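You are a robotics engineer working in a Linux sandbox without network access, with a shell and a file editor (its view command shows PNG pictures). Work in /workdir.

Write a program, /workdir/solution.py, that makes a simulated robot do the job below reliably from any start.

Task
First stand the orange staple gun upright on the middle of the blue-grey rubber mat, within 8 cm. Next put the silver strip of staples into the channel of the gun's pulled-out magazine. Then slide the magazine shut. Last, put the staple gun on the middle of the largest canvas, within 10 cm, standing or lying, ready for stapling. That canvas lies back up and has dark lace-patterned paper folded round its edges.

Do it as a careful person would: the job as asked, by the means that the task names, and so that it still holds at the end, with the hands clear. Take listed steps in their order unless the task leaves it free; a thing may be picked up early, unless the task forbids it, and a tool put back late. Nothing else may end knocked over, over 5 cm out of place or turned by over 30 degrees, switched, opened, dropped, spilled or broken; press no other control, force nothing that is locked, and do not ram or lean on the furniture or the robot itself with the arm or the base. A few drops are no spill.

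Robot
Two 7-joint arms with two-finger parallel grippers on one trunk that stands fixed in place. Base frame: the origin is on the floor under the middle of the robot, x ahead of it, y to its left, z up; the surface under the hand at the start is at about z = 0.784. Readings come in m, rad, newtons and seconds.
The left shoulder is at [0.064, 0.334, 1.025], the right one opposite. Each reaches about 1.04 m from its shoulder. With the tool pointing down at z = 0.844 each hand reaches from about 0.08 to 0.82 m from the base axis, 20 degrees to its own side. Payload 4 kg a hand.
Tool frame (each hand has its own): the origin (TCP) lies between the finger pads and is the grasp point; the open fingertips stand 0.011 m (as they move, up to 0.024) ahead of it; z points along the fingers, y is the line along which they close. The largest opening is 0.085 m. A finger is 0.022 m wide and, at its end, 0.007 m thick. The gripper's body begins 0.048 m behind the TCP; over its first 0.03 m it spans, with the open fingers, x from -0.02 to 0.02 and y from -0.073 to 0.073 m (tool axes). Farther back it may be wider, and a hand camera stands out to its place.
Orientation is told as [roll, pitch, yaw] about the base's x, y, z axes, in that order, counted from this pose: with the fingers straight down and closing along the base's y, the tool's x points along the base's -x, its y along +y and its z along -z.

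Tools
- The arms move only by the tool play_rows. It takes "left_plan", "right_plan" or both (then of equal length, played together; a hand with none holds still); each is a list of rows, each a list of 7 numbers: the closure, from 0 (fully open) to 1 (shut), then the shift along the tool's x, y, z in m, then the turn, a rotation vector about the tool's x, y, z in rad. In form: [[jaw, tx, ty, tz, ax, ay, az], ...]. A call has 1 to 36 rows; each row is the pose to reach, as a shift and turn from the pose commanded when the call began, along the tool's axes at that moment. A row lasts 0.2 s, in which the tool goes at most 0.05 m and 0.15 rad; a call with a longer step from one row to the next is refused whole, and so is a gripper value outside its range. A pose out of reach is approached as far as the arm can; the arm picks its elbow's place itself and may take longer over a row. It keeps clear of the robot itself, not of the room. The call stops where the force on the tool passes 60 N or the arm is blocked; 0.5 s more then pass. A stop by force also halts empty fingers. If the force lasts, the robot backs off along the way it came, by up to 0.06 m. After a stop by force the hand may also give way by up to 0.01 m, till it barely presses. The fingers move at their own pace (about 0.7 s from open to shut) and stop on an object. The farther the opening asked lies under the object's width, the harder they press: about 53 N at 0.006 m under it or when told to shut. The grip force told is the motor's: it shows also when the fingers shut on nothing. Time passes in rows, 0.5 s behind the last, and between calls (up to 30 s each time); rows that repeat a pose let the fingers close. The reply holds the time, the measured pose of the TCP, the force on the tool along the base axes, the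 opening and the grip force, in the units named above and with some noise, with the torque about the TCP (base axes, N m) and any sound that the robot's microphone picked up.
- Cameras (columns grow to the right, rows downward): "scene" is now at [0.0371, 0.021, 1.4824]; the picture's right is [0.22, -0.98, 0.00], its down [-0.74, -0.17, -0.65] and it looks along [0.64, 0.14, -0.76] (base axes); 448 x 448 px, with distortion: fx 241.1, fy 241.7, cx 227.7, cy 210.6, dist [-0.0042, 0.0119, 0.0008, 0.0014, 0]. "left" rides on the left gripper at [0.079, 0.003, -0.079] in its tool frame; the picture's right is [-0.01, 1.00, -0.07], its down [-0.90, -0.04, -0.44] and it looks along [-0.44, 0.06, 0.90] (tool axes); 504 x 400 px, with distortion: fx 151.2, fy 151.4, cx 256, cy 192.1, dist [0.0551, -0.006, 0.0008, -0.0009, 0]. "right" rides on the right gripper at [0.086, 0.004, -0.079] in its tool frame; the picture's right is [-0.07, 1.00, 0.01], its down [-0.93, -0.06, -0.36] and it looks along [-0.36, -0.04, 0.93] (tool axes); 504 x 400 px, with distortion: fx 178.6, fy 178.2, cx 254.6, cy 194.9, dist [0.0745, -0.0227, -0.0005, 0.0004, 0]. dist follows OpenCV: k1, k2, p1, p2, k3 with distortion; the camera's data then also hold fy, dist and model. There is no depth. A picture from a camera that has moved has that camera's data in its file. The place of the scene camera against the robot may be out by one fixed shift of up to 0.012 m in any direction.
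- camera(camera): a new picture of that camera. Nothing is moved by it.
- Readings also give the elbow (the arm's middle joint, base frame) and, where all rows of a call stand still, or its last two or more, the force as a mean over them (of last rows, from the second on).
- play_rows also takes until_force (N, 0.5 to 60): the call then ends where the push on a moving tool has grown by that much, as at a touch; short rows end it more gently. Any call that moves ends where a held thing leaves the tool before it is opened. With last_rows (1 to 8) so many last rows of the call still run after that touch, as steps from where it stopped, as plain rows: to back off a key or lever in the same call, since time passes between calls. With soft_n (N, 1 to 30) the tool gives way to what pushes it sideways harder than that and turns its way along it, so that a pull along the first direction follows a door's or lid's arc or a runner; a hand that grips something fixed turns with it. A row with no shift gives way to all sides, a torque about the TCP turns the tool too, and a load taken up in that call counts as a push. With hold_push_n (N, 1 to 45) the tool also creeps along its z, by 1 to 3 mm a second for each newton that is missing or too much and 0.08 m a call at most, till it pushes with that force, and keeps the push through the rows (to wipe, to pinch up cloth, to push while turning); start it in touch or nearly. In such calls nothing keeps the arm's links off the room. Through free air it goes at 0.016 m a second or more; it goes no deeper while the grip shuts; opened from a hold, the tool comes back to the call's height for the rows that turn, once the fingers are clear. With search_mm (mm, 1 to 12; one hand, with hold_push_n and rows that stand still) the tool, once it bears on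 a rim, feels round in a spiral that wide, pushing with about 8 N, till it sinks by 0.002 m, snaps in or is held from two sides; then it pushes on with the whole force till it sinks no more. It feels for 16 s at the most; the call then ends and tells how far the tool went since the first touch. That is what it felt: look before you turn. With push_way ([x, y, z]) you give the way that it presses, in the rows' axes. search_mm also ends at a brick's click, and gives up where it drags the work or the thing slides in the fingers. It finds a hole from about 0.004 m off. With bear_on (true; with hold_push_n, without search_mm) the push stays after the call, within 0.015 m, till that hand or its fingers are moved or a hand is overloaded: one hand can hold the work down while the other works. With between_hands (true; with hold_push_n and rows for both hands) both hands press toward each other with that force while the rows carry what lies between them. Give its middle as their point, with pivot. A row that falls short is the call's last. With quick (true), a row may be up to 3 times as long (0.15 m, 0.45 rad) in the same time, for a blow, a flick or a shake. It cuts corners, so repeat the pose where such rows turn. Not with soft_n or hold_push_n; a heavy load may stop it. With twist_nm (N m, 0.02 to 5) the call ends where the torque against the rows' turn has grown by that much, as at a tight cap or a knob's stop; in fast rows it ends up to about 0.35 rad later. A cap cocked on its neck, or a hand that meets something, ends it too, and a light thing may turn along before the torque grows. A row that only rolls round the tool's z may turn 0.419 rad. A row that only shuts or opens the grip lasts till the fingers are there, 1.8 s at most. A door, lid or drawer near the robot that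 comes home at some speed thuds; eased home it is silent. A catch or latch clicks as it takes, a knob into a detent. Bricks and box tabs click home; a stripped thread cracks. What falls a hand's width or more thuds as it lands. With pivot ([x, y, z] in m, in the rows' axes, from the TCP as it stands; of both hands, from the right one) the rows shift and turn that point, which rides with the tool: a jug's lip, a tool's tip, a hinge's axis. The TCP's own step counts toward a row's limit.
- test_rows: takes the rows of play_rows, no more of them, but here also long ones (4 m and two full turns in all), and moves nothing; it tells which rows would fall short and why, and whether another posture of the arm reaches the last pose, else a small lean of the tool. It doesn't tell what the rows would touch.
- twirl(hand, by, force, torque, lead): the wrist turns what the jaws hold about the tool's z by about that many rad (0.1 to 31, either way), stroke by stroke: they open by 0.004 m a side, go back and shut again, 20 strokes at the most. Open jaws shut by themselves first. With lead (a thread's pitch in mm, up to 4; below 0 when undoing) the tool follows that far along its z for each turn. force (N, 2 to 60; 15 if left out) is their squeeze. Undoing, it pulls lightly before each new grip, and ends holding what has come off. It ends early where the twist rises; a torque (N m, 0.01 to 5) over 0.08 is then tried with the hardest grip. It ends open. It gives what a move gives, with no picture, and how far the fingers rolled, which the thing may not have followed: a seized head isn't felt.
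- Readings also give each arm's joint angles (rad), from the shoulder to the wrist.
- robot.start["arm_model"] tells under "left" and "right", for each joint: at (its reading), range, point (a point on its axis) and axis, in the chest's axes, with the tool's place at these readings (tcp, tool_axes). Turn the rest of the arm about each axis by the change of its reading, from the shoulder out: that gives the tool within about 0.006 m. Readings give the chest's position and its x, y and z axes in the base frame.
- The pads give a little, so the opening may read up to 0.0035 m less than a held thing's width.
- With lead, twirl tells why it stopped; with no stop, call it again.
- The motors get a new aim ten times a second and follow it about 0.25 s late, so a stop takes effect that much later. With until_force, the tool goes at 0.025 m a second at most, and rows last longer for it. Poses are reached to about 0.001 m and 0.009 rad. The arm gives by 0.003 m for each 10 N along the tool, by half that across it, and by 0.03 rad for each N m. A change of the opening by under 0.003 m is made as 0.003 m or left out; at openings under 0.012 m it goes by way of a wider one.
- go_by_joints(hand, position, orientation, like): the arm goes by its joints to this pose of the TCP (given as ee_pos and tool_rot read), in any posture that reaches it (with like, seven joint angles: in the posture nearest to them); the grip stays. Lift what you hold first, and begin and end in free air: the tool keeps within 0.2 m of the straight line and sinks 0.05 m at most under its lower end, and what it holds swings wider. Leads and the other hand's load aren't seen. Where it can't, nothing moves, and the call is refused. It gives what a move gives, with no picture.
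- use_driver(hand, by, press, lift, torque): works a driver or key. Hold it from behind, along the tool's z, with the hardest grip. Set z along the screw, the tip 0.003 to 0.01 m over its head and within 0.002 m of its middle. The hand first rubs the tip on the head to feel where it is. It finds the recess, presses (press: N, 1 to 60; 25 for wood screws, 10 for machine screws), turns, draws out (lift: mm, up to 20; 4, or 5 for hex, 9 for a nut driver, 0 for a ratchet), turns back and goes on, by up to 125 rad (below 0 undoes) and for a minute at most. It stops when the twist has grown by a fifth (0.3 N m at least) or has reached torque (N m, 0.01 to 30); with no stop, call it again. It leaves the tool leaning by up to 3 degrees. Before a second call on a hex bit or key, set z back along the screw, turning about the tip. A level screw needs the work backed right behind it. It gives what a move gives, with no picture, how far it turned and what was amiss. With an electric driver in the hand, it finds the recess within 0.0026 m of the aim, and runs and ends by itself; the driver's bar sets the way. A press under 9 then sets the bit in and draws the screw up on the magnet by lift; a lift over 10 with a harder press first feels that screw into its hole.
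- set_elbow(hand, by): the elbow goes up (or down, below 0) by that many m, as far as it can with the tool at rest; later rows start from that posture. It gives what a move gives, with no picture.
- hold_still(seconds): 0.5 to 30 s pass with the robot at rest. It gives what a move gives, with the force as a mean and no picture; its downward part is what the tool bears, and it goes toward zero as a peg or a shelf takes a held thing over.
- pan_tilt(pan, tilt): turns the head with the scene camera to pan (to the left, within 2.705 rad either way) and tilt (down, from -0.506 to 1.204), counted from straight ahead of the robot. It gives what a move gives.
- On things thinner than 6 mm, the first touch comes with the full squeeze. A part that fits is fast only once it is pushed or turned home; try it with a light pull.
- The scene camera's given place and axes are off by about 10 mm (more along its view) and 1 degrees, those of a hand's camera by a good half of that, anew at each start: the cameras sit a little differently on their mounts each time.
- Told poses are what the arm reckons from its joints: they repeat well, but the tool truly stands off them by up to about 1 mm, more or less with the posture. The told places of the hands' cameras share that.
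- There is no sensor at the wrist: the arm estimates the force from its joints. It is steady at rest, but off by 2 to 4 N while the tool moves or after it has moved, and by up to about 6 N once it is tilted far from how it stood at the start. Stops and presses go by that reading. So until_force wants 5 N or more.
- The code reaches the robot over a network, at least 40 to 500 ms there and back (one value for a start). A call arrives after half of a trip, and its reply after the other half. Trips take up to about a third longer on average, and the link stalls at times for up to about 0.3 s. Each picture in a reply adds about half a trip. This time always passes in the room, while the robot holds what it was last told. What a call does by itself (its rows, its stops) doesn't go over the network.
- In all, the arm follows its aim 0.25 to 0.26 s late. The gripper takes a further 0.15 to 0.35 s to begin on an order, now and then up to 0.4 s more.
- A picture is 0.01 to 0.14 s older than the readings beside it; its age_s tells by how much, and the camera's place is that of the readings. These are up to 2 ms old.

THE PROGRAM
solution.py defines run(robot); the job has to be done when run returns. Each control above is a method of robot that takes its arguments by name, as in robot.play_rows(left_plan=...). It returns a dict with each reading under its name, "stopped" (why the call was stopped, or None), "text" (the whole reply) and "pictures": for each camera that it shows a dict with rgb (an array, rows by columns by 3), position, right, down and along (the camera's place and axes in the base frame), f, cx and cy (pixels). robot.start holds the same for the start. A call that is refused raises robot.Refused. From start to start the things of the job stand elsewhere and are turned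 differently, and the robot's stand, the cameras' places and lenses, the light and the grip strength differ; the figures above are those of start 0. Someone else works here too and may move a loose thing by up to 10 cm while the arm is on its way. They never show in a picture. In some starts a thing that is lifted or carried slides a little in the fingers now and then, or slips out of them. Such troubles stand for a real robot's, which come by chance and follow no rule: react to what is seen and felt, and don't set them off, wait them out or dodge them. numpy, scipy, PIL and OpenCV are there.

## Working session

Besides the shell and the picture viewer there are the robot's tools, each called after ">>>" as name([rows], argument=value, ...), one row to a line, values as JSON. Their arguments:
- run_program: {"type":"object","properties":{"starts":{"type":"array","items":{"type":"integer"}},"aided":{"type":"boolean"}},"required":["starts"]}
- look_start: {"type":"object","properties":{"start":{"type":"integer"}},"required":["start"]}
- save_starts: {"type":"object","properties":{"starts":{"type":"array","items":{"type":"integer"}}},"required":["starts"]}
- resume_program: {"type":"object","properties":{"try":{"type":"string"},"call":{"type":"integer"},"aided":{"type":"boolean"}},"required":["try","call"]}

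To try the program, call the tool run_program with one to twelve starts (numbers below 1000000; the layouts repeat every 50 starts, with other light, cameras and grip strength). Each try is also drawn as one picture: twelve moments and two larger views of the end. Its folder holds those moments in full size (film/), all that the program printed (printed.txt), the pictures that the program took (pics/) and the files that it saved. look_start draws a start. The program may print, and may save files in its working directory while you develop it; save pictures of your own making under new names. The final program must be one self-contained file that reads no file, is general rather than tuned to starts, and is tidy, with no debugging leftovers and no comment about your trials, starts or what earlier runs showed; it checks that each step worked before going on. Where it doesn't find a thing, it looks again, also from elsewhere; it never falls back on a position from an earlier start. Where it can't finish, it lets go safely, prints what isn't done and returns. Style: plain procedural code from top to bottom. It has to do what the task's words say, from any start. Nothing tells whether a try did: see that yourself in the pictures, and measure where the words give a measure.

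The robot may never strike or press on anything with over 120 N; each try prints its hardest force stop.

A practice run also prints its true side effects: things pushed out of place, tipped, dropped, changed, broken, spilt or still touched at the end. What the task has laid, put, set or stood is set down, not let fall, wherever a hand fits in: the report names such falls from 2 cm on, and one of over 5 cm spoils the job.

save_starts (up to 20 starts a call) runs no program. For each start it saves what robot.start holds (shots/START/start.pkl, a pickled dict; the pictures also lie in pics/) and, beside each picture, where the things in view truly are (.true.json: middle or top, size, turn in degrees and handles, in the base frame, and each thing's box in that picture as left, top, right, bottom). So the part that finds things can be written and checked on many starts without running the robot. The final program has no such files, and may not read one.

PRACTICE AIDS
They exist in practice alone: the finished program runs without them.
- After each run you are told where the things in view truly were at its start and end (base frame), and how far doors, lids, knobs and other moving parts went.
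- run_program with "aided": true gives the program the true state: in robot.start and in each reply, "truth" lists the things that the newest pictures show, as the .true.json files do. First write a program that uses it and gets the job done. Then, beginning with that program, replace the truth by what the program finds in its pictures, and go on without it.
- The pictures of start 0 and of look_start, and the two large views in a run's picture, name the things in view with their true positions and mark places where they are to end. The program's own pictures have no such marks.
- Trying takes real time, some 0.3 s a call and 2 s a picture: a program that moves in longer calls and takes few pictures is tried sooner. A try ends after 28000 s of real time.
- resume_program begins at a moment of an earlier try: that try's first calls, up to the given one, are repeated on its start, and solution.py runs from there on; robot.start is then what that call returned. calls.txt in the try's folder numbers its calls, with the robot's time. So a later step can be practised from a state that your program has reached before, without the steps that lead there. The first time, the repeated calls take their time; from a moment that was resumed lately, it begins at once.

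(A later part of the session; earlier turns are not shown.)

>>> run_program(starts=[11,12,13,14,15,16,17,18,19,20,21,22], aided=true)

```text
start 11: the program ran to its end; ended at 178 s after 105 calls; force stops 0; side effects: none; picture: runs/011_start11/film.png
truly, at the start (base frame, m): staple gun middle [0.468, -0.327, 0.799], turned -164.0 degrees; iron rest top [0.456, -0.032, 0.791], turned 83.0 degrees; strip of staples middle [0.281, 0.117, 0.789], turned -19.0 degrees; staple channel top [0.424, -0.177, 0.799], turned -164.0 degrees; staple magazine middle [0.43, -0.16, 0.799], slid to 0.095 (shut 0.0, open 0.095); large canvas middle [0.934, -0.033, 0.794], turned -99.0 degrees; staple gun lever middle [0.545, -0.328, 0.799], turned to -0.0 degrees (shut 0.0, open 27.0); silicone iron rest middle [0.456, -0.032, 0.788], turned 83.0 degrees
truly, at the end (base frame, m): staple gun middle [0.529, -0.135, 0.804], turned 83.0 degrees; iron rest top [0.456, -0.032, 0.791], turned 83.0 degrees; strip of staples middle [0.281, 0.117, 0.789], turned -19.0 degrees; staple channel top [0.498, 0.019, 0.811], turned 83.0 degrees; staple magazine middle [0.506, 0.034, 0.812], slid to 0.0948 (shut 0.0, open 0.095); large canvas middle [0.934, -0.033, 0.794], turned -99.0 degrees; staple gun lever middle [0.606, -0.142, 0.804], turned to -0.0 degrees (shut 0.0, open 27.0); silicone iron rest middle [0.456, -0.032, 0.788], turned 83.0 degrees
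truly, parts that move: staple magazine slides from 0 (shut) to 95 (open) mm: 95 at the start, 94.8 to 95 on the way, 94.8 at the end; staple gun lever turns from 0 (shut) to 27 (open) degrees: -0 at the start, -0 to -0 on the way, -0 at the end

start 12: the program ran to its end; ended at 189 s after 116 calls; force stops 0; side effects: none; picture: runs/011_start12/film.png
truly, at the start (base frame, m): staple gun middle [0.492, -0.3, 0.796], turned -166.0 degrees; iron rest top [0.409, 0.108, 0.788], turned 73.0 degrees; strip of staples middle [0.467, 0.326, 0.786], turned -131.0 degrees; staple channel top [0.453, -0.148, 0.796], turned -166.0 degrees; staple magazine middle [0.46, -0.132, 0.796], slid to 0.095 (shut 0.0, open 0.095); large canvas middle [0.849, -0.058, 0.791], turned -116.0 degrees; silicone iron rest middle [0.409, 0.108, 0.785], turned 73.0 degrees; staple gun lever middle [0.569, -0.303, 0.796], turned to -0.0 degrees (shut 0.0, open 27.0); staple lifter middle [0.686, 0.398, 0.793], turned -16.0 degrees
truly, at the end (base frame, m): staple gun middle [0.847, -0.057, 0.843], turned -70.0 degrees; staple channel top [0.895, -0.04, 0.787], turned -70.0 degrees; staple magazine middle [0.911, -0.034, 0.791], slid to 0.0 (shut 0.0, open 0.095); large canvas middle [0.849, -0.058, 0.791], turned -115.0 degrees; staple gun lever middle [0.853, -0.055, 0.92], turned to -0.0 degrees (shut 0.0, open 27.0); black lace paper middle [0.851, -0.06, 0.787], its own corners [[0.769, 0.129, 0.799], [0.654, -0.134, 0.804], [0.922, -0.262, 0.782], [1.045, -0.002, 0.801]], 87% lying open; paste dish middle [1.046, -0.278, 0.797], turned -134.0 degrees; silicone iron rest middle [0.408, 0.108, 0.785], turned 73.0 degrees; claw hammer middle [0.766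, 0.258, 0.796], turned 5.0 degrees; flat brush middle [0.929, -0.465, 0.79], turned -82.0 degrees; lid middle [1.14, -0.176, 0.856], turned -146.0 degrees; small acrylic tin middle [1.14, -0.176, 0.818], turned -146.0 degrees
truly, parts that move: staple magazine slides from 0 (shut) to 95 (open) mm: 95 at the start, 0 to 95 on the way, 0 at the end; staple gun lever turns from 0 (shut) to 27 (open) degrees: -0 at the start, -0 to -0 on the way, -0 at the end

start 13: the program ran to its end; ended at 170 s after 116 calls; force stops 0; side effects: frame was pushed out of place; brush was pushed out of place; lace paper was pushed out of place; staple gun was let fall 5 cm into its place; picture: runs/011_start13/film.png
truly, at the start (base frame, m): staple gun middle [0.567, -0.165, 0.786], turned -155.0 degrees; iron rest top [0.46, 0.19, 0.777], turned -86.0 degrees; strip of staples middle [0.361, 0.324, 0.776], turned 125.0 degrees; staple channel top [0.501, -0.023, 0.786], turned -155.0 degrees; staple magazine middle [0.505, -0.005, 0.786], slid to 0.095 (shut 0.0, open 0.095); large canvas middle [0.814, 0.085, 0.78], turned -78.0 degrees; silicone iron rest middle [0.46, 0.19, 0.775], turned -86.0 degrees; staple gun lever middle [0.643, -0.154, 0.785], turned to -0.0 degrees (shut 0.0, open 27.0); staple lifter middle [0.634, 0.555, 0.783], turned -6.0 degrees
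truly, at the end (base frame, m): staple gun middle [0.733, 0.128, 0.786], turned 130.0 degrees; staple channel top [0.807, 0.146, 0.786], turned 130.0 degrees; staple magazine middle [0.811, 0.163, 0.786], slid to 0.0 (shut 0.0, open 0.095); large canvas middle [0.982, -0.034, 0.78], turned -73.0 degrees; staple gun lever middle [0.669, 0.171, 0.785], turned to -0.0 degrees (shut 0.0, open 27.0); silicone iron rest middle [0.46, 0.191, 0.775], turned -86.0 degrees; black lace paper middle [0.984, -0.035, 0.777], its own corners [[0.796, 0.05, 0.789], [0.887, -0.223, 0.795], [1.172, -0.136, 0.772], [1.088, 0.139, 0.791]], 87% lying open; claw hammer middle [0.725, 0.412, 0.787], turned 17.0 degrees
truly, parts that move: staple magazine slides from 0 (shut) to 95 (open) mm: 95 at the start, 0 to 95 on the way, 0 at the end; staple gun lever turns from 0 (shut) to 27 (open) degrees: -0 at the start, -0 to -0 on the way, -0 at the end

start 14: the program ran to its end; ended at 174 s after 116 calls; force stops 0; side effects: none; picture: runs/011_start14/film.png
truly, at the start (base frame, m): staple gun middle [0.525, -0.284, 0.799], turned -162.0 degrees; iron rest top [0.349, -0.02, 0.79], turned -177.0 degrees; strip of staples middle [0.475, 0.16, 0.789], turned -26.0 degrees; staple channel top [0.475, -0.135, 0.799], turned -162.0 degrees; staple magazine middle [0.481, -0.119, 0.799], slid to 0.095 (shut 0.0, open 0.095); large canvas middle [0.903, -0.057, 0.793], turned 84.0 degrees; staple gun lever middle [0.602, -0.282, 0.798], turned to -0.0 degrees (shut 0.0, open 27.0); silicone iron rest middle [0.349, -0.02, 0.788], turned -177.0 degrees
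truly, at the end (base frame, m): staple gun middle [0.902, -0.056, 0.846], turned -71.0 degrees; iron rest top [0.347, -0.019, 0.79], turned -177.0 degrees; staple magazine middle [0.966, -0.034, 0.794], slid to 0.0 (shut 0.0, open 0.095); large canvas middle [0.903, -0.057, 0.793], turned 84.0 degrees; staple gun lever middle [0.907, -0.054, 0.922], turned to -0.0 degrees (shut 0.0, open 27.0); black lace paper middle [0.901, -0.056, 0.789], its own corners [[1.041, -0.207, 0.802], [1.062, 0.08, 0.807], [0.767, 0.111, 0.785], [0.737, -0.175, 0.804]], 86% lying open; claw hammer middle [0.758, 0.267, 0.799], turned -30.0 degrees; flat brush middle [0.992, -0.379, 0.793], turned -107.0 degrees; lid middle [1.152, -0.08, 0.858], turned -39.0 degrees; small acrylic tin middle [1.152, -0.08, 0.82], turned -39.0 degrees; paste dish middle [1.154, -0.233, 0.8], turned -121.0 degrees; silicone iron rest middle [0.347, -0.019, 0.788], turned -177.0 degrees
truly, parts that move: staple magazine slides from 0 (shut) to 95 (open) mm: 95 at the start, 0 to 95 on the way, 0 at the end; staple gun lever turns from 0 (shut) to 27 (open) degrees: -0 at the start, -0 to -0 on the way, -0 at the end

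start 15: the program ran to its end; ended at 189 s after 120 calls; force stops 0; side effects: none; picture: runs/011_start15/film.png
truly, at the start (base frame, m): staple gun middle [0.493, -0.234, 0.788], turned -159.0 degrees; iron rest top [0.406, 0.082, 0.78], turned -75.0 degrees; strip of staples middle [0.423, 0.318, 0.778], turned -80.0 degrees; staple channel top [0.438, -0.087, 0.788], turned -159.0 degrees; staple magazine middle [0.442, -0.07, 0.788], slid to 0.095 (shut 0.0, open 0.095); large canvas middle [0.797, -0.016, 0.783], turned -12.0 degrees; silicone iron rest middle [0.406, 0.082, 0.777], turned -75.0 degrees; staple gun lever middle [0.57, -0.228, 0.788], turned to -0.0 degrees (shut 0.0, open 27.0); black lace paper middle [0.799, -0.015, 0.779], its own corners [[0.633, -0.137, 0.791], [0.916, -0.188, 0.796], [0.979, 0.101, 0.774], [0.697, 0.161, 0.793]], 87% lying open; staple lifter middle [0.605, 0.473, 0.785], turned 1.0 degrees
truly, at the end (base frame, m): staple gun middle [0.797, -0.016, 0.835], turned -66.0 degrees; staple channel top [0.844, 0.005, 0.779], turned -66.0 degrees; staple magazine middle [0.859, 0.012, 0.783], slid to 0.0 (shut 0.0, open 0.095); large canvas middle [0.797, -0.017, 0.783], turned -12.0 degrees; staple gun lever middle [0.802, -0.014, 0.912], turned to -0.0 degrees (shut 0.0, open 27.0); black lace paper middle [0.799, -0.015, 0.779], its own corners [[0.633, -0.137, 0.791], [0.916, -0.188, 0.796], [0.979, 0.101, 0.774], [0.697, 0.161, 0.793]], 87% lying open; silicone iron rest middle [0.405, 0.082, 0.777], turned -75.0 degrees; flat brush middle [0.989, -0.296, 0.782], turned -76.0 degrees; paste dish middle [1.066, -0.219, 0.789], turned -130.0 degrees
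truly, parts that move: staple magazine slides from 0 (shut) to 95 (open) mm: 95 at the start, 0 to 95 on the way, 0 at the end; staple gun lever turns from 0 (shut) to 27 (open) degrees: -0 at the start, -0 to -0 on the way, -0 at the end

start 16: the program ran to its end; ended at 215 s after 116 calls; force stops 0; side effects: none; picture: runs/011_start16/film.png
truly, at the start (base frame, m): staple gun middle [0.534, -0.229, 0.791], turned -162.0 degrees; iron rest top [0.377, 0.171, 0.782], turned 17.0 degrees; strip of staples middle [0.458, 0.445, 0.781], turned 77.0 degrees; staple channel top [0.484, -0.081, 0.791], turned -162.0 degrees; staple magazine middle [0.49, -0.064, 0.791], slid to 0.095 (shut 0.0, open 0.095); large canvas middle [0.819, -0.072, 0.785], turned 90.0 degrees; silicone iron rest middle [0.377, 0.171, 0.78], turned 17.0 degrees; staple gun lever middle [0.611, -0.227, 0.79], turned to -0.0 degrees (shut 0.0, open 27.0)
truly, at the end (base frame, m): staple gun middle [0.82, -0.086, 0.837], turned -71.0 degrees; iron rest top [0.374, 0.17, 0.782], turned 17.0 degrees; staple channel top [0.869, -0.069, 0.781], turned -71.0 degrees; staple magazine middle [0.885, -0.064, 0.786], slid to 0.0 (shut 0.0, open 0.095); large canvas middle [0.819, -0.072, 0.785], turned 90.0 degrees; staple gun lever middle [0.826, -0.084, 0.914], turned to -0.0 degrees (shut 0.0, open 27.0); black lace paper middle [0.816, -0.071, 0.781], its own corners [[0.972, -0.207, 0.794], [0.96, 0.081, 0.798], [0.665, 0.08, 0.777], [0.667, -0.208, 0.795]], 86% lying open; flat brush middle [1.005, -0.334, 0.785], turned -135.0 degrees; claw hammer middle [0.752, 0.316, 0.791], turned -38.0 degrees; silicone iron rest middle [0.374, 0.17, 0.78], turned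 17.0 degrees
truly, parts that move: staple magazine slides from 0 (shut) to 95 (open) mm: 95 at the start, 0 to 95 on the way, 0 at the end; staple gun lever turns from 0 (shut) to 27 (open) degrees: -0 at the start, -0 to -0 on the way, -0 at the end

start 17: the program ran to its end; ended at 186 s after 121 calls; force stops 0; side effects: none; picture: runs/011_start17/film.png
truly, at the start (base frame, m): staple gun middle [0.526, -0.246, 0.796], turned 164.0 degrees; iron rest top [0.375, 0.029, 0.787], turned 32.0 degrees; strip of staples middle [0.679, 0.245, 0.785], turned 94.0 degrees; staple channel top [0.473, -0.099, 0.799], turned 164.0 degrees; staple magazine middle [0.477, -0.082, 0.799], slid to 0.0949 (shut 0.0, open 0.095); large canvas middle [0.847, -0.08, 0.79], turned 177.0 degrees; silicone iron rest middle [0.375, 0.029, 0.784], turned 32.0 degrees; staple gun lever middle [0.603, -0.242, 0.794], turned to -0.0 degrees (shut 0.0, open 27.0)
truly, at the end (base frame, m): staple gun middle [0.848, -0.079, 0.842], turned -72.0 degrees; staple magazine middle [0.913, -0.058, 0.791], slid to 0.0 (shut 0.0, open 0.095); large canvas middle [0.847, -0.08, 0.79], turned 177.0 degrees; staple gun lever middle [0.854, -0.078, 0.919], turned to -0.0 degrees (shut 0.0, open 27.0); black lace paper middle [0.845, -0.082, 0.786], its own corners [[0.989, 0.066, 0.798], [0.701, 0.071, 0.804], [0.686, -0.225, 0.782], [0.974, -0.239, 0.8]], 86% lying open; silicone iron rest middle [0.373, 0.029, 0.784], turned 32.0 degrees; flat brush middle [1.01, -0.386, 0.789], turned -94.0 degrees; claw hammer middle [0.71, 0.334, 0.795], turned -24.0 degrees
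truly, parts that move: staple magazine slides from 0 (shut) to 95 (open) mm: 94.9 at the start, 0 to 95 on the way, 0 at the end; staple gun lever turns from 0 (shut) to 27 (open) degrees: -0 at the start, -0 to -0 on the way, -0 at the end

start 18: the program ran to its end; ended at 212 s after 116 calls; force stops 0; side effects: none; picture: runs/011_start18/film.png
truly, at the start (base frame, m): staple gun middle [0.52, -0.249, 0.791], turned -163.0 degrees; iron rest top [0.368, -0.038, 0.782], turned -5.0 degrees; strip of staples middle [0.331, 0.314, 0.781], turned -95.0 degrees; staple channel top [0.474, -0.099, 0.791], turned -163.0 degrees; staple magazine middle [0.48, -0.083, 0.791], slid to 0.095 (shut 0.0, open 0.095); large canvas middle [0.765, 0.078, 0.785], turned 94.0 degrees; silicone iron rest middle [0.368, -0.038, 0.78], turned -5.0 degrees; staple gun lever middle [0.597, -0.248, 0.79], turned to -0.0 degrees (shut 0.0, open 27.0)
truly, at the end (base frame, m): staple gun middle [0.765, 0.078, 0.838], turned -60.0 degrees; iron rest top [0.368, -0.035, 0.782], turned -5.0 degrees; staple magazine middle [0.824, 0.112, 0.786], slid to 0.0 (shut 0.0, open 0.095); large canvas middle [0.765, 0.078, 0.785], turned 94.0 degrees; staple gun lever middle [0.77, 0.081, 0.914], turned to -0.0 degrees (shut 0.0, open 27.0); black lace paper middle [0.763, 0.079, 0.781], its own corners [[0.927, -0.046, 0.794], [0.898, 0.24, 0.799], [0.602, 0.22, 0.777], [0.622, -0.067, 0.796]], 87% lying open; silicone iron rest middle [0.368, -0.035, 0.78], turned -5.0 degrees; claw hammer middle [0.77, 0.344, 0.791], turned 8.0 degrees
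truly, parts that move: staple magazine slides from 0 (shut) to 95 (open) mm: 95 at the start, 0 to 95 on the way, 0 at the end; staple gun lever turns from 0 (shut) to 27 (open) degrees: -0 at the start, -0 to -0 on the way, -0 at the end

start 19: the program ran to its end; ended at 203 s after 120 calls; force stops 0; side effects: none; picture: runs/011_start19/film.png
truly, at the start (base frame, m): staple gun middle [0.487, -0.215, 0.791], turned -180.0 degrees; iron rest top [0.456, 0.072, 0.781], turned -14.0 degrees; strip of staples middle [0.303, 0.129, 0.78], turned -153.0 degrees; staple channel top [0.394, -0.09, 0.794], turned -180.0 degrees; staple magazine middle [0.394, -0.073, 0.794], slid to 0.0948 (shut 0.0, open 0.095); large canvas middle [0.795, 0.039, 0.784], turned 76.0 degrees; silicone iron rest middle [0.456, 0.072, 0.779], turned -14.0 degrees; staple gun lever middle [0.56, -0.189, 0.789], turned to -0.0 degrees (shut 0.0, open 27.0)
truly, at the end (base frame, m): staple gun middle [0.795, 0.04, 0.837], turned -63.0 degrees; iron rest top [0.426, 0.042, 0.781], turned -15.0 degrees; staple channel top [0.84, 0.063, 0.78], turned -63.0 degrees; staple magazine middle [0.855, 0.071, 0.785], slid to 0.0 (shut 0.0, open 0.095); large canvas middle [0.795, 0.039, 0.784], turned 76.0 degrees; staple gun lever middle [0.8, 0.042, 0.913], turned to -0.0 degrees (shut 0.0, open 27.0); black lace paper middle [0.793, 0.041, 0.78], its own corners [[0.911, -0.129, 0.793], [0.971, 0.153, 0.798], [0.683, 0.224, 0.776], [0.615, -0.056, 0.794]], 87% lying open; silicone iron rest middle [0.426, 0.042, 0.779], turned -15.0 degrees; claw hammer middle [0.664, 0.369, 0.79], turned 1.0 degrees; flat brush middle [0.976, -0.294, 0.784], turned -78.0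 degrees; paste dish middle [1.058, -0.136, 0.791], turned -80.0 degrees; brush water glass middle [1.063, 0.11, 0.822], turned -98.0 degrees
truly, parts that move: staple magazine slides from 0 (shut) to 95 (open) mm: 94.8 at the start, 0 to 94.8 on the way, 0 at the end; staple gun lever turns from 0 (shut) to 27 (open) degrees: -0 at the start, -0 to -0 on the way, -0 at the end

start 20: the program ran to its end; ended at 199 s after 120 calls; force stops 0; side effects: none; picture: runs/011_start20/film.png
truly, at the start (base frame, m): staple gun middle [0.514, -0.282, 0.797], turned 160.0 degrees; iron rest top [0.396, -0.034, 0.787], turned 76.0 degrees; strip of staples middle [0.413, 0.287, 0.786], turned -170.0 degrees; staple channel top [0.469, -0.132, 0.8], turned 160.0 degrees; staple magazine middle [0.475, -0.116, 0.8], slid to 0.0949 (shut 0.0, open 0.095); large canvas middle [0.845, -0.039, 0.79], turned 92.0 degrees; silicone iron rest middle [0.396, -0.034, 0.785], turned 76.0 degrees; staple gun lever middle [0.591, -0.282, 0.795], turned to -0.0 degrees (shut 0.0, open 27.0); staple lifter middle [0.675, 0.423, 0.793], turned -10.0 degrees
truly, at the end (base frame, m): staple gun middle [0.842, -0.04, 0.843], turned -69.0 degrees; staple magazine middle [0.906, -0.016, 0.791], slid to 0.0 (shut 0.0, open 0.095); large canvas middle [0.845, -0.039, 0.79], turned 92.0 degrees; staple gun lever middle [0.848, -0.037, 0.919], turned to -0.0 degrees (shut 0.0, open 27.0); black lace paper middle [0.842, -0.038, 0.786], its own corners [[1.003, -0.168, 0.799], [0.981, 0.119, 0.804], [0.686, 0.107, 0.782], [0.698, -0.18, 0.801]], 86% lying open; silicone iron rest middle [0.394, -0.034, 0.785], turned 76.0 degrees; claw hammer middle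 [0.703, 0.285, 0.796], turned 3.0 degrees; paste dish middle [1.073, -0.279, 0.797], turned -106.0 degrees; flat brush middle [0.948, -0.422, 0.79], turned -148.0 degrees
truly, parts that move: staple magazine slides from 0 (shut) to 95 (open) mm: 94.9 at the start, 0 to 95 on the way, 0 at the end; staple gun lever turns from 0 (shut) to 27 (open) degrees: -0 at the start, -0 to -0 on the way, -0 at the end

start 21: the program ran to its end; ended at 182 s after 116 calls; force stops 0; side effects: none; picture: runs/011_start21/film.png
truly, at the start (base frame, m): staple gun middle [0.487, -0.198, 0.802], turned 165.0 degrees; iron rest top [0.428, 0.104, 0.793], turned -153.0 degrees; strip of staples middle [0.303, 0.326, 0.791], turned -56.0 degrees; staple channel top [0.429, -0.053, 0.805], turned 165.0 degrees; staple magazine middle [0.433, -0.036, 0.805], slid to 0.0949 (shut 0.0, open 0.095); large canvas middle [0.788, 0.107, 0.796], turned -73.0 degrees; staple gun lever middle [0.563, -0.191, 0.8], turned to -0.0 degrees (shut 0.0, open 27.0); silicone iron rest middle [0.428, 0.104, 0.79], turned -153.0 degrees
truly, at the end (base frame, m): staple gun middle [0.792, 0.107, 0.848], turned -59.0 degrees; staple magazine middle [0.85, 0.142, 0.796], slid to 0.0 (shut 0.0, open 0.095); large canvas middle [0.788, 0.107, 0.796], turned -73.0 degrees; staple gun lever middle [0.797, 0.11, 0.925], turned to -0.0 degrees (shut 0.0, open 27.0); black lace paper middle [0.79, 0.106, 0.792], its own corners [[0.603, 0.192, 0.804], [0.693, -0.081, 0.81], [0.978, 0.004, 0.787], [0.896, 0.279, 0.806]], 87% lying open; silicone iron rest middle [0.419, 0.1, 0.79], turned -154.0 degrees; claw hammer middle [0.67, 0.374, 0.802], turned 13.0 degrees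; flat brush middle [0.96, -0.293, 0.795], turned -126.0 degrees
truly, parts that move: staple magazine slides from 0 (shut) to 95 (open) mm: 94.9 at the start, 0 to 94.9 on the way, 0 at the end; staple gun lever turns from 0 (shut) to 27 (open) degrees: -0 at the start, -0 to -0 on the way, -0 at the end

start 22: the program ran to its end; ended at 193 s after 116 calls; force stops 0; side effects: none; picture: runs/011_start22/film.png
truly, at the start (base frame, m): staple gun middle [0.534, -0.255, 0.787], turned 165.0 degrees; iron rest top [0.51, 0.105, 0.778], turned 147.0 degrees; strip of staples middle [0.288, 0.398, 0.776], turned 25.0 degrees; staple channel top [0.476, -0.109, 0.79], turned 165.0 degrees; staple magazine middle [0.48, -0.092, 0.79], slid to 0.0948 (shut 0.0, open 0.095); large canvas middle [0.877, 0.021, 0.781], turned -105.0 degrees; staple gun lever middle [0.61, -0.248, 0.785], turned to -0.0 degrees (shut 0.0, open 27.0); silicone iron rest middle [0.51, 0.105, 0.775], turned 147.0 degrees
truly, at the end (base frame, m): staple gun middle [0.877, 0.022, 0.833], turned -66.0 degrees; staple channel top [0.924, 0.043, 0.777], turned -66.0 degrees; staple magazine middle [0.939, 0.05, 0.781], slid to 0.0 (shut 0.0, open 0.095); large canvas middle [0.877, 0.021, 0.781], turned -105.0 degrees; staple gun lever middle [0.883, 0.024, 0.91], turned to -0.0 degrees (shut 0.0, open 27.0); black lace paper middle [0.879, 0.019, 0.777], its own corners [[0.764, 0.19, 0.789], [0.7, -0.091, 0.794], [0.986, -0.167, 0.772], [1.06, 0.112, 0.791]], 87% lying open; silicone iron rest middle [0.508, 0.105, 0.775], turned 147.0 degrees; flat brush middle [0.969, -0.326, 0.78], turned -122.0 degrees; claw hammer middle [0.704, 0.332, 0.787],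 turned 3.0 degrees; paste dish middle [1.099, -0.217, 0.787], turned -88.0 degrees
truly, parts that move: staple magazine slides from 0 (shut) to 95 (open) mm: 94.8 at the start, 0 to 94.8 on the way, 0 at the end; staple gun lever turns from 0 (shut) to 27 (open) degrees: -0 at the start, -0 to -0 on the way, -0 at the end
```

```bash
cd /workdir && for s in $(seq 11 22); do echo == $s $(grep -m1 "grip right" runs/011_start$s/printed.txt | cut -c1-24); grep -E "MOVED|SLIP|LOST|STRIP IN" runs/011_start$s/printed.txt | sed -e "s/{'name.*'centre'//" -e "s/'size.*'yaw'//" | cut -c1-90; grep "INHAND \[" runs/011_start$s/printed.txt | awk -F']' '{printf "%s]", substr($1,9)}' | cut -c1-290; echo; done; grep -n -B12 -A3 LOST runs/011_start11/printed.txt | cut -c1-200;  tail -16 runs/011_start13/printed.txt | cut -c1-220
```

```text
== 11 grip right 0.0259 25.9 [
GUN MOVED
LOST
 [-0.0307  0.086   0.0126] [-0.031   0.0855  0.0134] [-0.0302  0.0852  0.0128] [-0.031   0.0857  0.0128] [-0.0305  0.0855  0.0141] [-0.0296  0.0866  0.0139] [-0.0357 -0.0003  0.0848]

== 12 grip right 0.0259 21.3 [
STRIP IN [0.4141 0.257  0.791 ] : [0.415, 0.257, 0.795], : 179.0, 'tilt': 0, 'foot_top_z':
 [-0.03    0.0859  0.0132] [-0.0284  0.085   0.0124] [-0.0289  0.0858  0.0132] [-0.0286  0.0864  0.0131] [-0.0286  0.0862  0.0133] [-0.0284  0.0855  0.0129] [-0.0354  0.0005  0.0859] [-0.0353 -0.0002  0.0868] [-0.0346  0.0007  0.0861] [-0.0355  0.0004  0.0863] [-0.0369 -0.0013  0.0849]

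== 13 grip right 0.0264 25.0 [
STRIP IN [0.4631 0.34   0.781 ] : [0.462, 0.341, 0.785], : 179.0, 'tilt': 0, 'foot_top_z':
 [-0.0308  0.0851  0.0124] [-0.0303  0.0858  0.0141] [-0.0291  0.086   0.0147] [-0.0289  0.0857  0.0136] [-0.0292  0.0864  0.0145] [-0.0295  0.0852  0.0122] [-0.0342  0.0004  0.0878] [-0.0486 -0.0004  0.0805] [-0.0499 -0.0008  0.0795] [-0.0496  0.0006  0.079 ] [-0.049  -0.0006  0.0793]

== 14 grip right 0.026 22.9 [0
STRIP IN [0.3972 0.129  0.794 ] : [0.398, 0.131, 0.798], : 0.0, 'tilt': 1, 'foot_top_z': [
 [-0.0306  0.0849  0.013 ] [-0.0304  0.0852  0.0128] [-0.0304  0.0849  0.0143] [-0.0294  0.0859  0.0139] [-0.0283  0.0879  0.0147] [-0.0285  0.0861  0.0136] [-0.035   0.0012  0.0864] [-0.0344  0.0006  0.0873] [-0.0445  0.0007  0.0824] [-0.0452 -0.0003  0.0823] [-0.044  -0.0007  0.0818]

== 15 grip right 0.026 65.5 [-
GUN MOVED
STRIP IN [0.4111 0.233  0.783 ] : [0.415, 0.235, 0.789], : -1.0, 'tilt': 90, 'foot_top_z':
 [-0.0305  0.0852  0.013 ] [-0.0307  0.0853  0.014 ] [-0.031   0.0852  0.0125] [-0.0304  0.0855  0.0134] [-0.0305  0.0852  0.0141] [-0.0306  0.0851  0.0128] [-0.0355  0.0007  0.0873] [-0.0353 -0.0014  0.0869] [-0.0347  0.0009  0.0874] [-0.036  -0.0004  0.0871] [-0.0352 -0.0002  0.0863]

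== 16 grip right 0.0259 32.6 [
STRIP IN [0.3941 0.318  0.787 ] : [0.395, 0.317, 0.79], : 179.0, 'tilt': 0, 'foot_top_z': 
 [-0.0296  0.0859  0.0132] [-0.0304  0.0854  0.0122] [-0.0298  0.0861  0.0139] [-0.0251  0.0869  0.0147] [-0.0267  0.0874  0.0144] [-0.0264  0.0868  0.014 ] [-0.0347  0.0004  0.0874] [-0.034   0.0003  0.0874] [-0.0335  0.0005  0.087 ] [-0.0344 -0.0004  0.0875] [-0.0343 -0.      0.087 ]

== 17 grip right 0.026 23.2 [-
STRIP MOVED
STRIP IN [0.3921 0.18   0.79  ] : [0.393, 0.18, 0.795], : -180.0, 'tilt': 0, 'foot_top_z':
 [-0.0298  0.0855  0.013 ] [-0.0293  0.0852  0.0128] [-0.0294  0.0856  0.0149] [-0.0287  0.0863  0.0141] [-0.0288  0.0861  0.0141] [-0.0292  0.0852  0.0127] [-0.0352  0.0001  0.0876] [-0.0349  0.0003  0.0876] [-0.0349  0.0004  0.0875] [-0.036  -0.0008  0.0882] [-0.0357 -0.0007  0.088 ]

== 18 grip right 0.026 82.7 [-
STRIP IN [0.391 0.112 0.786] : [0.392, 0.112, 0.79], : -1.0, 'tilt': 0, 'foot_top_z': [0.7
 [-0.0299  0.0848  0.0134] [-0.0298  0.0851  0.0137] [-0.0303  0.0849  0.0123] [-0.0296  0.0858  0.0129] [-0.0294  0.0859  0.0135] [-0.0289  0.0853  0.0131] [-0.0353  0.0004  0.087 ] [-0.0347 -0.0002  0.0871] [-0.034   0.0006  0.0871] [-0.0357 -0.0001  0.0872] [-0.0344 -0.0003  0.0864]

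== 19 grip right 0.026 64.9 [0
GUN MOVED
STRIP IN [0.458 0.221 0.785] : [0.458, 0.222, 0.789], : 179.0, 'tilt': 0, 'foot_top_z': [0
 [-0.03    0.086   0.0131] [-0.0297  0.0852  0.013 ] [-0.0288  0.0867  0.0133] [-0.0292  0.0864  0.0137] [-0.0293  0.0867  0.0147] [-0.0293  0.0859  0.0137] [-0.0354  0.001   0.0867] [-0.0346  0.0011  0.0871] [-0.0337  0.0009  0.0869] [-0.0345 -0.0003  0.0874] [-0.0342 -0.0009  0.0874]

== 20 grip right 0.0259 50.0 [
GUN MOVED
STRIP IN [0.399 0.116 0.791] : [0.398, 0.116, 0.795], : 180.0, 'tilt': 0, 'foot_top_z': [0
 [-0.0304  0.0855  0.0134] [-0.0304  0.0861  0.014 ] [-0.0295  0.0867  0.0143] [-0.0288  0.0875  0.0136] [-0.0291  0.0869  0.0129] [-0.0293  0.0859  0.0138] [-0.0355 -0.0002  0.0883] [-0.0351  0.0004  0.0883] [-0.051  -0.0007  0.0819] [-0.0493  0.0002  0.081 ] [-0.0493 -0.0001  0.081 ]

== 21 grip right 0.0259 83.6 [
STRIP IN [0.4331 0.253  0.796 ] : [0.432, 0.254, 0.8], : -1.0, 'tilt': 0, 'foot_top_z': [0
 [-0.0294  0.087   0.0135] [-0.0293  0.0857  0.0132] [-0.0304  0.0878  0.0128] [-0.0305  0.0931  0.0131] [-0.0307  0.0903  0.0117] [-0.03    0.0904  0.0113] [-0.0331  0.0022  0.0873] [-0.0334  0.0025  0.088 ] [-0.0356 -0.0021  0.0898] [-0.0331  0.0034  0.0891] [-0.0323  0.0035  0.0891]

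== 22 grip right 0.0259 77.9 [
STRIP IN [0.5151 0.256  0.781 ] : [0.515, 0.256, 0.785], : -1.0, 'tilt': 0, 'foot_top_z': 
 [-0.0301  0.0851  0.0134] [-0.0307  0.0855  0.0139] [-0.0308  0.0855  0.0139] [-0.0293  0.086   0.0139] [-0.03    0.0856  0.014 ] [-0.0297  0.0853  0.0134] [-0.034   0.0003  0.0874] [-0.0327  0.0005  0.0871] [-0.0335 -0.0006  0.0876] [-0.0333  0.0002  0.0866] [-0.0338 -0.0006  0.0873]

31-move right t 136.6 [ 0.416  -0.1163  0.8859] err [ 0.0002 -0.0001  0.0006] 0.0099 F [0.4, 1.4, 0.6] T [0.08, 0.13, -0.49] open 0.0445 0.0  None [1.082, 1.344, -0.305, 2.478, -1.393, -2.049, -1.703]
32-    gun [0.529, -0.135, 0.804] 90 U [0.17, 0.98, 0.05] W [-0.01, -0.05, 1.0] mag 0.0948 []
33-move right t 139.2 [ 0.4155 -0.0188  1.0657] err [-0.0003  0.0012  0.0004] 0.0065 F [-0.6, 1.3, 1.1] T [-0.13, -0.03, -0.58] open 0.0445 0.1  None [1.295, 0.62, -0.169, 2.288, -1.417, -1.635, -0.87
34-byj 143.0 [ 0.0002  0.0002 -0.0002] [ 0.3876  0.5485  0.0239  2.1479 -0.4038 -1.1527 -0.9761] [0.387, 0.552, 0.019, 2.145, -0.41, -1.155, -0.97] None [0.2661, -0.2521, 1.3831] [0.2, 1.5, 0.8] [-0.1
35-byj 148.3 [ 0.0003 -0.0002  0.0001] [-0.0708  0.2137 -0.0477  1.8091 -0.0302  0.3341 -0.5627] [-0.059, 0.215, -0.037, 1.806, -0.028, 0.339, -0.569] None [0.1492, -0.341, 1.4358] [-0.4, 1.4, 1.6] [-
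36-byj 154.0 [ 0.0001 -0.0005  0.0005] [-0.7988  0.6512 -1.3399  1.4277  0.6313  1.5468  1.0687] [-0.791, 0.623, -1.293, 1.428, 0.599, 1.527, 1.103] None [0.222, -0.5081, 1.37] [-0.5, 0.4, -0.1] [-0.0
37-    gun [0.529, -0.135, 0.804] 90 U [0.17, 0.98, 0.05] W [-0.01, -0.05, 1.0] mag 0.0948 []
38-byj 159.6 [-0.     -0.0003  0.0003] [-1.3881  1.6625 -1.7413  1.9236  0.5777  1.0117  1.0932] [-1.389, 1.641, -1.721, 1.92, 0.552, 1.004, 1.117] None [0.1231, -0.7461, 1.0008] [0.1, -1.5, -2.5] [0.
39-move right t 161.4 [ 0.448  -0.2562  0.8888] err [ 0.0005  0.0006 -0.0001] 0.0036 F [0.9, -2.1, -1.0] T [0.25, 0.06, 0.46] open 0.0684 0.1  None [-1.325, 1.73, -1.571, 1.995, 0.684, 0.824, 1.141]
40-move right t 166.7 [ 0.4584 -0.1918  0.8657] err [-0.0004 -0.0001  0.0002] 0.0036 F [0.2, -1.9, -1.2] T [0.37, -0.07, 0.23] open 0.0684 0.1  None [-1.187, 1.735, -1.484, 2.056, 0.806, 0.613, 1.044]
41-grip right 0.0 21.1 [0.1, -1.9, -1.3] None [ 0.4586 -0.1918  0.8659]
42-  INHAND [-0.0357 -0.0003  0.0848] [ 0.3811 -0.0026  0.9245] [-0.0013  1.      0.0034] 0.0
43:LOST
44-    gun [0.529, -0.135, 0.804] 90 U [0.17, 0.98, 0.05] W [-0.01, -0.05, 1.0] mag 0.0948 []
45-move left t 177.8 [0.0997 0.6999 1.0998] err [-0.0003 -0.0001 -0.0002] 0.0055 F [0.4, -0.3, -1.8] T [0.12, 0.07, 0.06] open 0.0851 0.0  None [-0.618, 0.199, 1.061, 1.557, -0.18, 1.491, 0.117]
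46-                                                                                                                                                                                                     
move left t 145.1 [0.4626 0.357  0.8389] err [-0.0001  0.      0.0014] 0.0056 F [0.9, -1.5, 0.1] T [0.12, -0.13, 0.05] open 0.06 0.0  None [-0.211, 0.592, 0.188, 1.897, -0.597, 0.906, -0.752]
move left t 147.3 [0.3502 0.5003 0.9998] err [ 0.0002  0.0003 -0.0002] 0.0031 F [1.0, -2.1, -0.5] T [0.18, 0.0, 0.1] open 0.06 0.0  None [-0.155, 0.122, 0.429, 1.894, -0.058, 1.138, -0.955]
move right t 148.4 [0.4602 0.1184 0.8811] err [ 0.0005  0.0002 -0.001 ] 0.0101 F [-0.5, 0.7, -6.3] T [-0.32, -0.28, -0.07] open 0.0275 24.5  None [-0.305, 1.393, -1.244, 1.89, 0.88, 0.037, 0.623]
  INHAND [-0.0486 -0.0004  0.0805] [ 0.1401 -0.0049  0.9901] [ 0.9901 -0.0032 -0.1401] 0.0275
move right t 152.9 [0.7182 0.0309 0.8823] err [-0.0006 -0.0009  0.0002] 0.0036 F [-0.1, 0.8, -2.7] T [-0.48, 0.27, 0.03] open 0.0275 25.3  None [0.122, 1.023, -0.59, 1.787, -0.187, -0.801, 0.609]
  INHAND [-0.0499 -0.0008  0.0795] [0.1263 0.0005 0.992 ] [ 0.992  -0.0021 -0.1263] 0.0275
[0.4711, -0.4221, 1.0302]
move right t 158.2 [0.7544 0.0527 0.8822] err [-0.0002  0.0009  0.0001] 0.005 F [-0.7, -1.5, -3.9] T [-0.43, 0.06, 0.17] open 0.0275 24.8  None [-0.136, 1.569, -1.443, 1.618, -0.377, -0.974, 1.686]
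  INHAND [-0.0496  0.0006  0.079 ] [ 0.1217 -0.0046  0.9926] [ 0.9926  0.0015 -0.1217] 0.0275
move right t 161.4 [0.7542 0.0522 0.8703] err [-0.0004  0.0004  0.0482] 0.02 F [1.3, 0.6, -2.0] T [-0.43, -0.15, 0.18] open 0.0275 24.7 stopped in row 7 (right hand): the force on the tool changed by as muc None [-0.14, 
  INHAND [-0.049  -0.0006  0.0793] [ 0.1222 -0.0015  0.9925] [ 0.9925 -0.0008 -0.1222] 0.0275
grip right 0.0557 0.2 [-0.1, 0.2, 0.5] None [0.7547 0.0527 0.8706]
move right t 165.1 [0.6905 0.0156 0.9003] err [ 0.0006 -0.0009 -0.0003] 0.0029 F [2.3, 0.1, 0.1] T [-0.14, -0.01, 0.28] open 0.0552 0.1  None [-0.229, 1.538, -1.461, 1.888, -0.367, -1.138, 1.62]
    gun [0.733, 0.128, 0.786] 90 U [0.49, 0.87, 0.0] W [0.0, 0.0, -1.0] mag 0.0 []
move left t 170.4 [0.1005 0.6997 1.1   ] err [ 0.0005 -0.0003  0.    ] 0.0043 F [-0.4, 0.4, -0.2] T [-0.18, -0.22, 0.15] open 0.06 0.0  None [-0.759, 0.168, 0.857, 1.552, -0.129, 1.482, 0.054]
                                                                                                                                                                                                                            
```

```bash
cd /workdir && sed -n '24,31p' runs/011_start11/printed.txt | cut -c1-250; python3 - <<'EOF'
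import pickle,glob
for run,n,k in (('011_start19','silicone iron rest','centre'),('011_start21','silicone iron rest','centre'),('010_start10','strip of staples','tilt')):
    last=None
    for f in sorted(glob.glob(f'runs/{run}/s[0-9]*.pkl')):
        r=pickle.load(open(f,'rb')); t=r['truth']; t=t.get('things',t) if isinstance(t,dict) else t
        T={x['name']:x for x in t}
        if n in T and T[n][k]!=last: last=T[n][k]; print(f,last,T.get('staple gun',{}).get('centre'))
EOF
sed -n '14,26p' runs/011_start19/printed.txt | cut -c1-180;  grep -A8 "INHAND strip" runs/011_start15/printed.txt | tail -15 | head -9| cut -c1-200
```

```text
move right t 75.5 [ 0.4584 -0.3765  0.8911] err [-0.0916 -0.2765 -0.0289] 0.9111 F [2.0, -0.1, -2.8] T [0.06, 0.33, -0.22] open 0.0259 26.2  None [-0.651, 0.316, -0.586, 2.531, -0.367, -0.344, -0.667]
  INHAND [-0.031   0.0857  0.0128] [-0.909  -0.4167  0.0114] [ 0.4167 -0.909  -0.0049] 0.0259
move right t 78.7 [ 0.4586 -0.3741  0.8916] err [ 0.0156 -0.3501 -0.0144] 0.9111 F [0.6, 1.4, -2.9] T [-0.16, 0.11, -0.26] open 0.0259 25.9  None [-0.838, 0.386, -0.852, 2.525, -0.667, -0.412, -0.368]
  INHAND [-0.0305  0.0855  0.0141] [-0.909  -0.4167  0.0114] [ 0.4166 -0.909  -0.0111] 0.0259
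move right t 132.2 [ 0.4661 -0.116   0.887 ] err [ 0.0231 -0.092   0.016 ] 0.3078 F [0.4, 0.5, -0.6] T [0.09, 0.22, -0.56] open 0.0259 25.5 stopped in row 34 (right hand): the force on the tool changed by as mu None [0.641, 1.061, -0.639, 2.477, -1.1
  INHAND [-0.0296  0.0866  0.0139] [-0.9126 -0.4086  0.0173] [ 0.4085 -0.9127 -0.0093] 0.0259
grip right 0.0445 0.1 [1.2, 0.8, 1.7] None [ 0.4658 -0.1162  0.8853]
move right t 136.6 [ 0.416  -0.1163  0.8859] err [ 0.0002 -0.0001  0.0006] 0.0099 F [0.4, 1.4, 0.6] T [0.08, 0.13, -0.49] open 0.0445 0.0  None [1.082, 1.344, -0.305, 2.478, -1.393, -2.049, -1.703]
runs/011_start19/s01_scene.pkl [0.456, 0.072, 0.779] [0.487, -0.215, 0.791]
runs/011_start19/s15_stood.pkl [0.456, 0.073, 0.779] [0.457, 0.072, 0.841]
runs/011_start19/s21_gunL1.pkl [0.453, 0.069, 0.779] [0.457, 0.072, 0.841]
runs/011_start19/s22_gunL2.pkl [0.452, 0.068, 0.779] [0.457, 0.071, 0.841]
runs/011_start19/s23_scene.pkl [0.451, 0.067, 0.779] [0.457, 0.072, 0.841]
runs/011_start19/s24_strip1.pkl [0.45, 0.066, 0.779] [0.457, 0.071, 0.841]
runs/011_start19/s25_strip2.pkl [0.449, 0.064, 0.779] [0.457, 0.071, 0.841]
runs/011_start19/s26_strip3.pkl [0.442, 0.057, 0.779] [0.458, 0.071, 0.841]
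runs/011_start19/s27_ch1.pkl [0.438, 0.054, 0.779] [0.458, 0.071, 0.841]
runs/011_start19/s28_ch2.pkl [0.438, 0.053, 0.779] [0.457, 0.07, 0.841]
runs/011_start19/s29_ch3.pkl [0.437, 0.052, 0.779] [0.458, 0.069, 0.841]
runs/011_start19/s30_ch4.pkl [0.437, 0.053, 0.779] [0.458, 0.069, 0.841]
runs/011_start19/s31_shut.pkl [0.429, 0.046, 0.779] [0.458, 0.069, 0.841]
runs/011_start19/s32_way.pkl [0.426, 0.042, 0.779] [0.791, 0.038, 0.882]
runs/011_start21/s01_scene.pkl [0.428, 0.104, 0.79] [0.487, -0.198, 0.802]
runs/011_start21/s21_gunL2.pkl [0.428, 0.103, 0.79] [0.431, 0.102, 0.853]
runs/011_start21/s25_strip3.pkl [0.426, 0.102, 0.79] [0.432, 0.101, 0.852]
runs/011_start21/s26_ch1.pkl [0.423, 0.102, 0.79] [0.432, 0.101, 0.852]
runs/011_start21/s27_ch2.pkl [0.422, 0.101, 0.79] [0.431, 0.101, 0.852]
runs/011_start21/s30_shut.pkl [0.42, 0.1, 0.79] [0.432, 0.1, 0.852]
runs/011_start21/s31_way.pkl [0.419, 0.1, 0.79] [0.763, 0.093, 0.889]
runs/010_start10/s01_scene.pkl 0 [0.544, -0.19, 0.793]
runs/010_start10/s26_ch1.pkl 1 [0.39, -0.014, 0.845]
runs/010_start10/s27_ch2.pkl 0 [0.39, -0.015, 0.845]
runs/010_start10/s29_ch4.pkl 180 [0.39, -0.015, 0.845]
move right t 55.3 [ 0.5157 -0.1986  0.8481] err [-0.0002  0.0005 -0.0001] 0.0052 F [-0.6, 1.1, -0.4] T [-0.14, -0.2, -0.16] open 0.0445 0.0  None [0.106, 0.649, -0.255, 1.655, 0.17
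GUN MOVED
move right t 59.6 [ 0.4555 -0.2241  0.8492] err [-0.0001  0.0001  0.0011] 0.0072 F [0.4, 0.9, -0.2] T [0.05, 0.07, -0.17] open 0.0445 0.1  None [0.131, 0.522, -0.166, 1.89, 0.099, 
move right t 63.9 [ 0.4535 -0.224   0.8029] err [-0.0007 -0.0003 -0.0002] 0.0021 F [0.3, 2.3, -0.3] T [-0.17, -0.09, 0.0] open 0.0445 0.0  None [0.14, 0.611, -0.148, 1.936, 0.108, 
grip right 0.026 64.9 [0.1, 2.7, -0.4] None [ 0.4539 -0.2239  0.8032]
  INHAND [-0.03    0.086   0.0131] [-0.9154 -0.4026  0.0027] [ 0.4026 -0.9154 -0.0004] 0.026
move right t 68.6 [ 0.454  -0.2238  0.8427] err [-0.0002 -0.0001 -0.0004] 0.0064 F [0.1, 1.7, -6.4] T [-0.05, -0.14, -0.19] open 0.026 64.1  None [0.115, 0.531, -0.183, 1.904, 0.10
  INHAND [-0.0297  0.0852  0.013 ] [-0.9146 -0.4044  0.0033] [ 0.4044 -0.9146  0.0058] 0.026
move right t 73.2 [ 0.455  -0.2232  0.8844] err [ 0.0008  0.0005 -0.0037] 0.0712 F [-1.4, 0.9, -7.0] T [0.01, -0.44, -0.23] open 0.026 64.9  None [1.182, 0.41, 0.876, 2.531, 0.049,
  INHAND [-0.0288  0.0867  0.0133] [-0.9172 -0.3984  0.0082] [ 0.3984 -0.9172  0.0045] 0.026
move right t 78.3 [ 0.5497 -0.0282  0.9092] err [-0.0003 -0.0002 -0.0008] 0.0074 F [-0.8, 2.5, -8.6] T [0.06, -0.64, -0.4] open 0.026 65.1  None [1.168, 1.08, 0.18, 2.129, -1.072, 
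  INHAND [-0.0292  0.0864  0.0137] [-0.9163 -0.4005  0.0083] [ 0.4005 -0.9163 -0.0041] 0.026
move right t 81.1 [0.4424 0.0796 0.8965] err [-0.0006 -0.0004  0.0005] 0.0043 F [0.2, 1.7, -8.2] T [0.15, -0.61, -0.22] open 0.026 64.5  None [1.421, 1.117, 0.038, 1.906, -1.407, -
move left t 141.2 [0.4124 0.2331 0.8411] err [0.0003 0.0001 0.0001] 0.0081 F [0.4, 2.3, -2.0] T [-0.12, -0.05, 0.18] open 0.0112 65.4  None [0.536, 0.452, 0.365, 2.084, -0.272, 0.644, -1.536]
  INHAND strip (array([ 0.0011, -0.0005,  0.0241]), 0) 0.0112
move left t 142.2 [0.4104 0.2332 0.8252] err [-0.0007  0.0002  0.0002] 0.0041 F [-0.2, 2.0, -0.2] T [-0.1, 0.04, -0.01] open 0.0112 66.0  None [0.527, 0.485, 0.351, 2.105, -0.29, 0.593, -1.525]
move left t 143.1 [0.4115 0.2331 0.8248] err [ 0.0004  0.0001 -0.0002] 0.0031 F [-0.5, 2.2, 0.2] T [-0.28, -0.16, 0.02] open 0.0112 65.9  None [0.527, 0.489, 0.351, 2.101, -0.291, 0.593, -1.524]
  INHAND strip (array([ 0.0009, -0.0006,  0.0248]), 0) 0.0112
move left t 144.7 [0.4116 0.2334 0.8227] err [0.0005 0.0004 0.0197] 0.0037 F [0.2, 0.1, -1.3] T [0.06, 0.04, 0.1] open 0.0112 65.8 stopped in row 4 (left hand): the force on the tool changed by as muc
  INHAND strip (array([ 0.0006, -0.0007,  0.0247]), 0) 0.0112
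grip left 0.0204 0.0 [0.1, 0.9, -1.7] None [0.4117 0.2331 0.8228]
move left t 147.2 [0.4109 0.2326 0.853 ] err [-0.0002 -0.0004  0.    ] 0.0045 F [2.1, -1.3, -0.4] T [0.23, 0.16, -0.01] open 0.0424 0.1  None [0.564, 0.428, 0.389, 2.072, -0.246, 0.686, -1.566]
```

```bash
cd /workdir && cat > ds.py <<'EOF'
import pickle,glob,numpy as np
np.set_printoptions(precision=4, suppress=True, linewidth=200)
def load(run,pat):
    return [pickle.load(open(f,'rb')) for f in sorted(glob.glob(f'{run}/s[0-9]*_{pat}.pkl'))]
def tru(r):
    t=r['truth']; t=t.get('things',t) if isinstance(t,dict) else t
    return {x['name']:x for x in t}
def start(run): return pickle.load(open(run+'/start.pkl','rb'))
RUNS=sorted(glob.glob('runs/009_start[2456]')+glob.glob('runs/010_*')+glob.glob('runs/011_*'),key=lambda s:int(s.split('start')[1]))
EOF
python3 - <<'EOF'
from ds import *
import re
for run in RUNS:
    c3=load(run,'ch3')
    if not c3: continue
    T0=tru(start(run)); r=c3[0]; T=tru(r); T4=tru(load(run,'ch4')[0])
    tz=T0['strip of staples']['foot_top_z'][0]
    l=[x for x in open(run+'/printed.txt') if x.startswith('move left') and 'stopped' in x][0]
    touch=float(re.search(r'\[(.*?)\]',l).group(1).split()[2])
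    s=T['strip of staples']; ch=np.array(T['staple channel']['top']); U=np.array(T['staple magazine']['axis']); W=np.array([U[1],-U[0],0])
    print(run[5:],'touch-table %.4f  stop-touch %.4f  stripbottom-floor %.4f lat %.4f'%(touch-tz,r['left_ee_pos'][2]-touch,s['foot_top_z'][0]-ch[2],(s['centre']-ch)@W),r['left_ft_force'],'end',T4['strip of staples']['tilt'],round(T4['strip of staples']['foot_top_z'][0]-ch[2],4))
EOF
```

```text
010_start1 touch-table 0.0240  stop-touch 0.0205  stripbottom-floor 0.0080 lat -0.0011 [0.7, 1.8, -0.4] end 0 0.0
009_start2 touch-table 0.0242  stop-touch 0.0166  stripbottom-floor 0.0060 lat 0.0000 [-0.7, 0.8, -0.3] end 0 0.0
010_start3 touch-table 0.0238  stop-touch 0.0259  stripbottom-floor 0.0120 lat 0.0012 [1.2, 4.1, -2.4] end 0 0.0
009_start4 touch-table 0.0239  stop-touch 0.0188  stripbottom-floor 0.0080 lat 0.0008 [3.1, 1.4, 1.9] end 90 0.0
009_start5 touch-table 0.0240  stop-touch 0.0169  stripbottom-floor 0.0050 lat 0.0010 [0.3, 0.5, 1.0] end 0 0.0
010_start7 touch-table 0.0237  stop-touch 0.0220  stripbottom-floor 0.0080 lat -0.0010 [0.4, 3.0, -1.5] end 0 0.0
010_start8 touch-table 0.0241  stop-touch 0.0207  stripbottom-floor 0.0080 lat 0.0008 [1.3, 2.7, -0.5] end 0 0.001
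010_start9 touch-table 0.0241  stop-touch 0.0181  stripbottom-floor 0.0060 lat 0.0009 [0.0, 1.1, -0.3] end 0 0.001
010_start10 touch-table 0.0241  stop-touch 0.0256  stripbottom-floor 0.0140 lat 0.0019 [-0.4, 2.0, 0.8] end 180 0.0
011_start12 touch-table 0.0239  stop-touch 0.0171  stripbottom-floor 0.0040 lat 0.0019 [0.2, 1.4, 0.9] end 0 0.0
011_start13 touch-table 0.0237  stop-touch 0.0170  stripbottom-floor 0.0040 lat -0.0001 [0.2, 1.6, -0.2] end 0 0.0
011_start14 touch-table 0.0239  stop-touch 0.0190  stripbottom-floor 0.0060 lat -0.0003 [0.6, -0.3, 0.0] end 1 0.0
011_start15 touch-table 0.0242  stop-touch 0.0245  stripbottom-floor 0.0110 lat -0.0011 [0.2, 0.1, -1.3] end 90 0.0
011_start16 touch-table 0.0235  stop-touch 0.0211  stripbottom-floor 0.0070 lat 0.0019 [0.3, 2.8, -1.6] end 0 0.0
011_start17 touch-table 0.0244  stop-touch 0.0213  stripbottom-floor 0.0080 lat -0.0001 [-1.7, 1.3, -1.8] end 0 -0.001
011_start18 touch-table 0.0235  stop-touch 0.0250  stripbottom-floor 0.0120 lat 0.0000 [0.9, 2.1, -2.7] end 0 0.0
011_start19 touch-table 0.0234  stop-touch 0.0255  stripbottom-floor 0.0120 lat 0.0010 [2.4, 4.0, -1.1] end 0 0.0
011_start20 touch-table 0.0238  stop-touch 0.0239  stripbottom-floor 0.0100 lat 0.0020 [-0.4, 2.8, 0.8] end 0 0.0
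011_start21 touch-table 0.0238  stop-touch 0.0211  stripbottom-floor 0.0080 lat 0.0019 [-0.1, 1.5, 0.9] end 0 0.0
011_start22 touch-table 0.0240  stop-touch 0.0179  stripbottom-floor 0.0050 lat 0.0009 [-1.2, 2.1, -0.3] end 0 0.0
```

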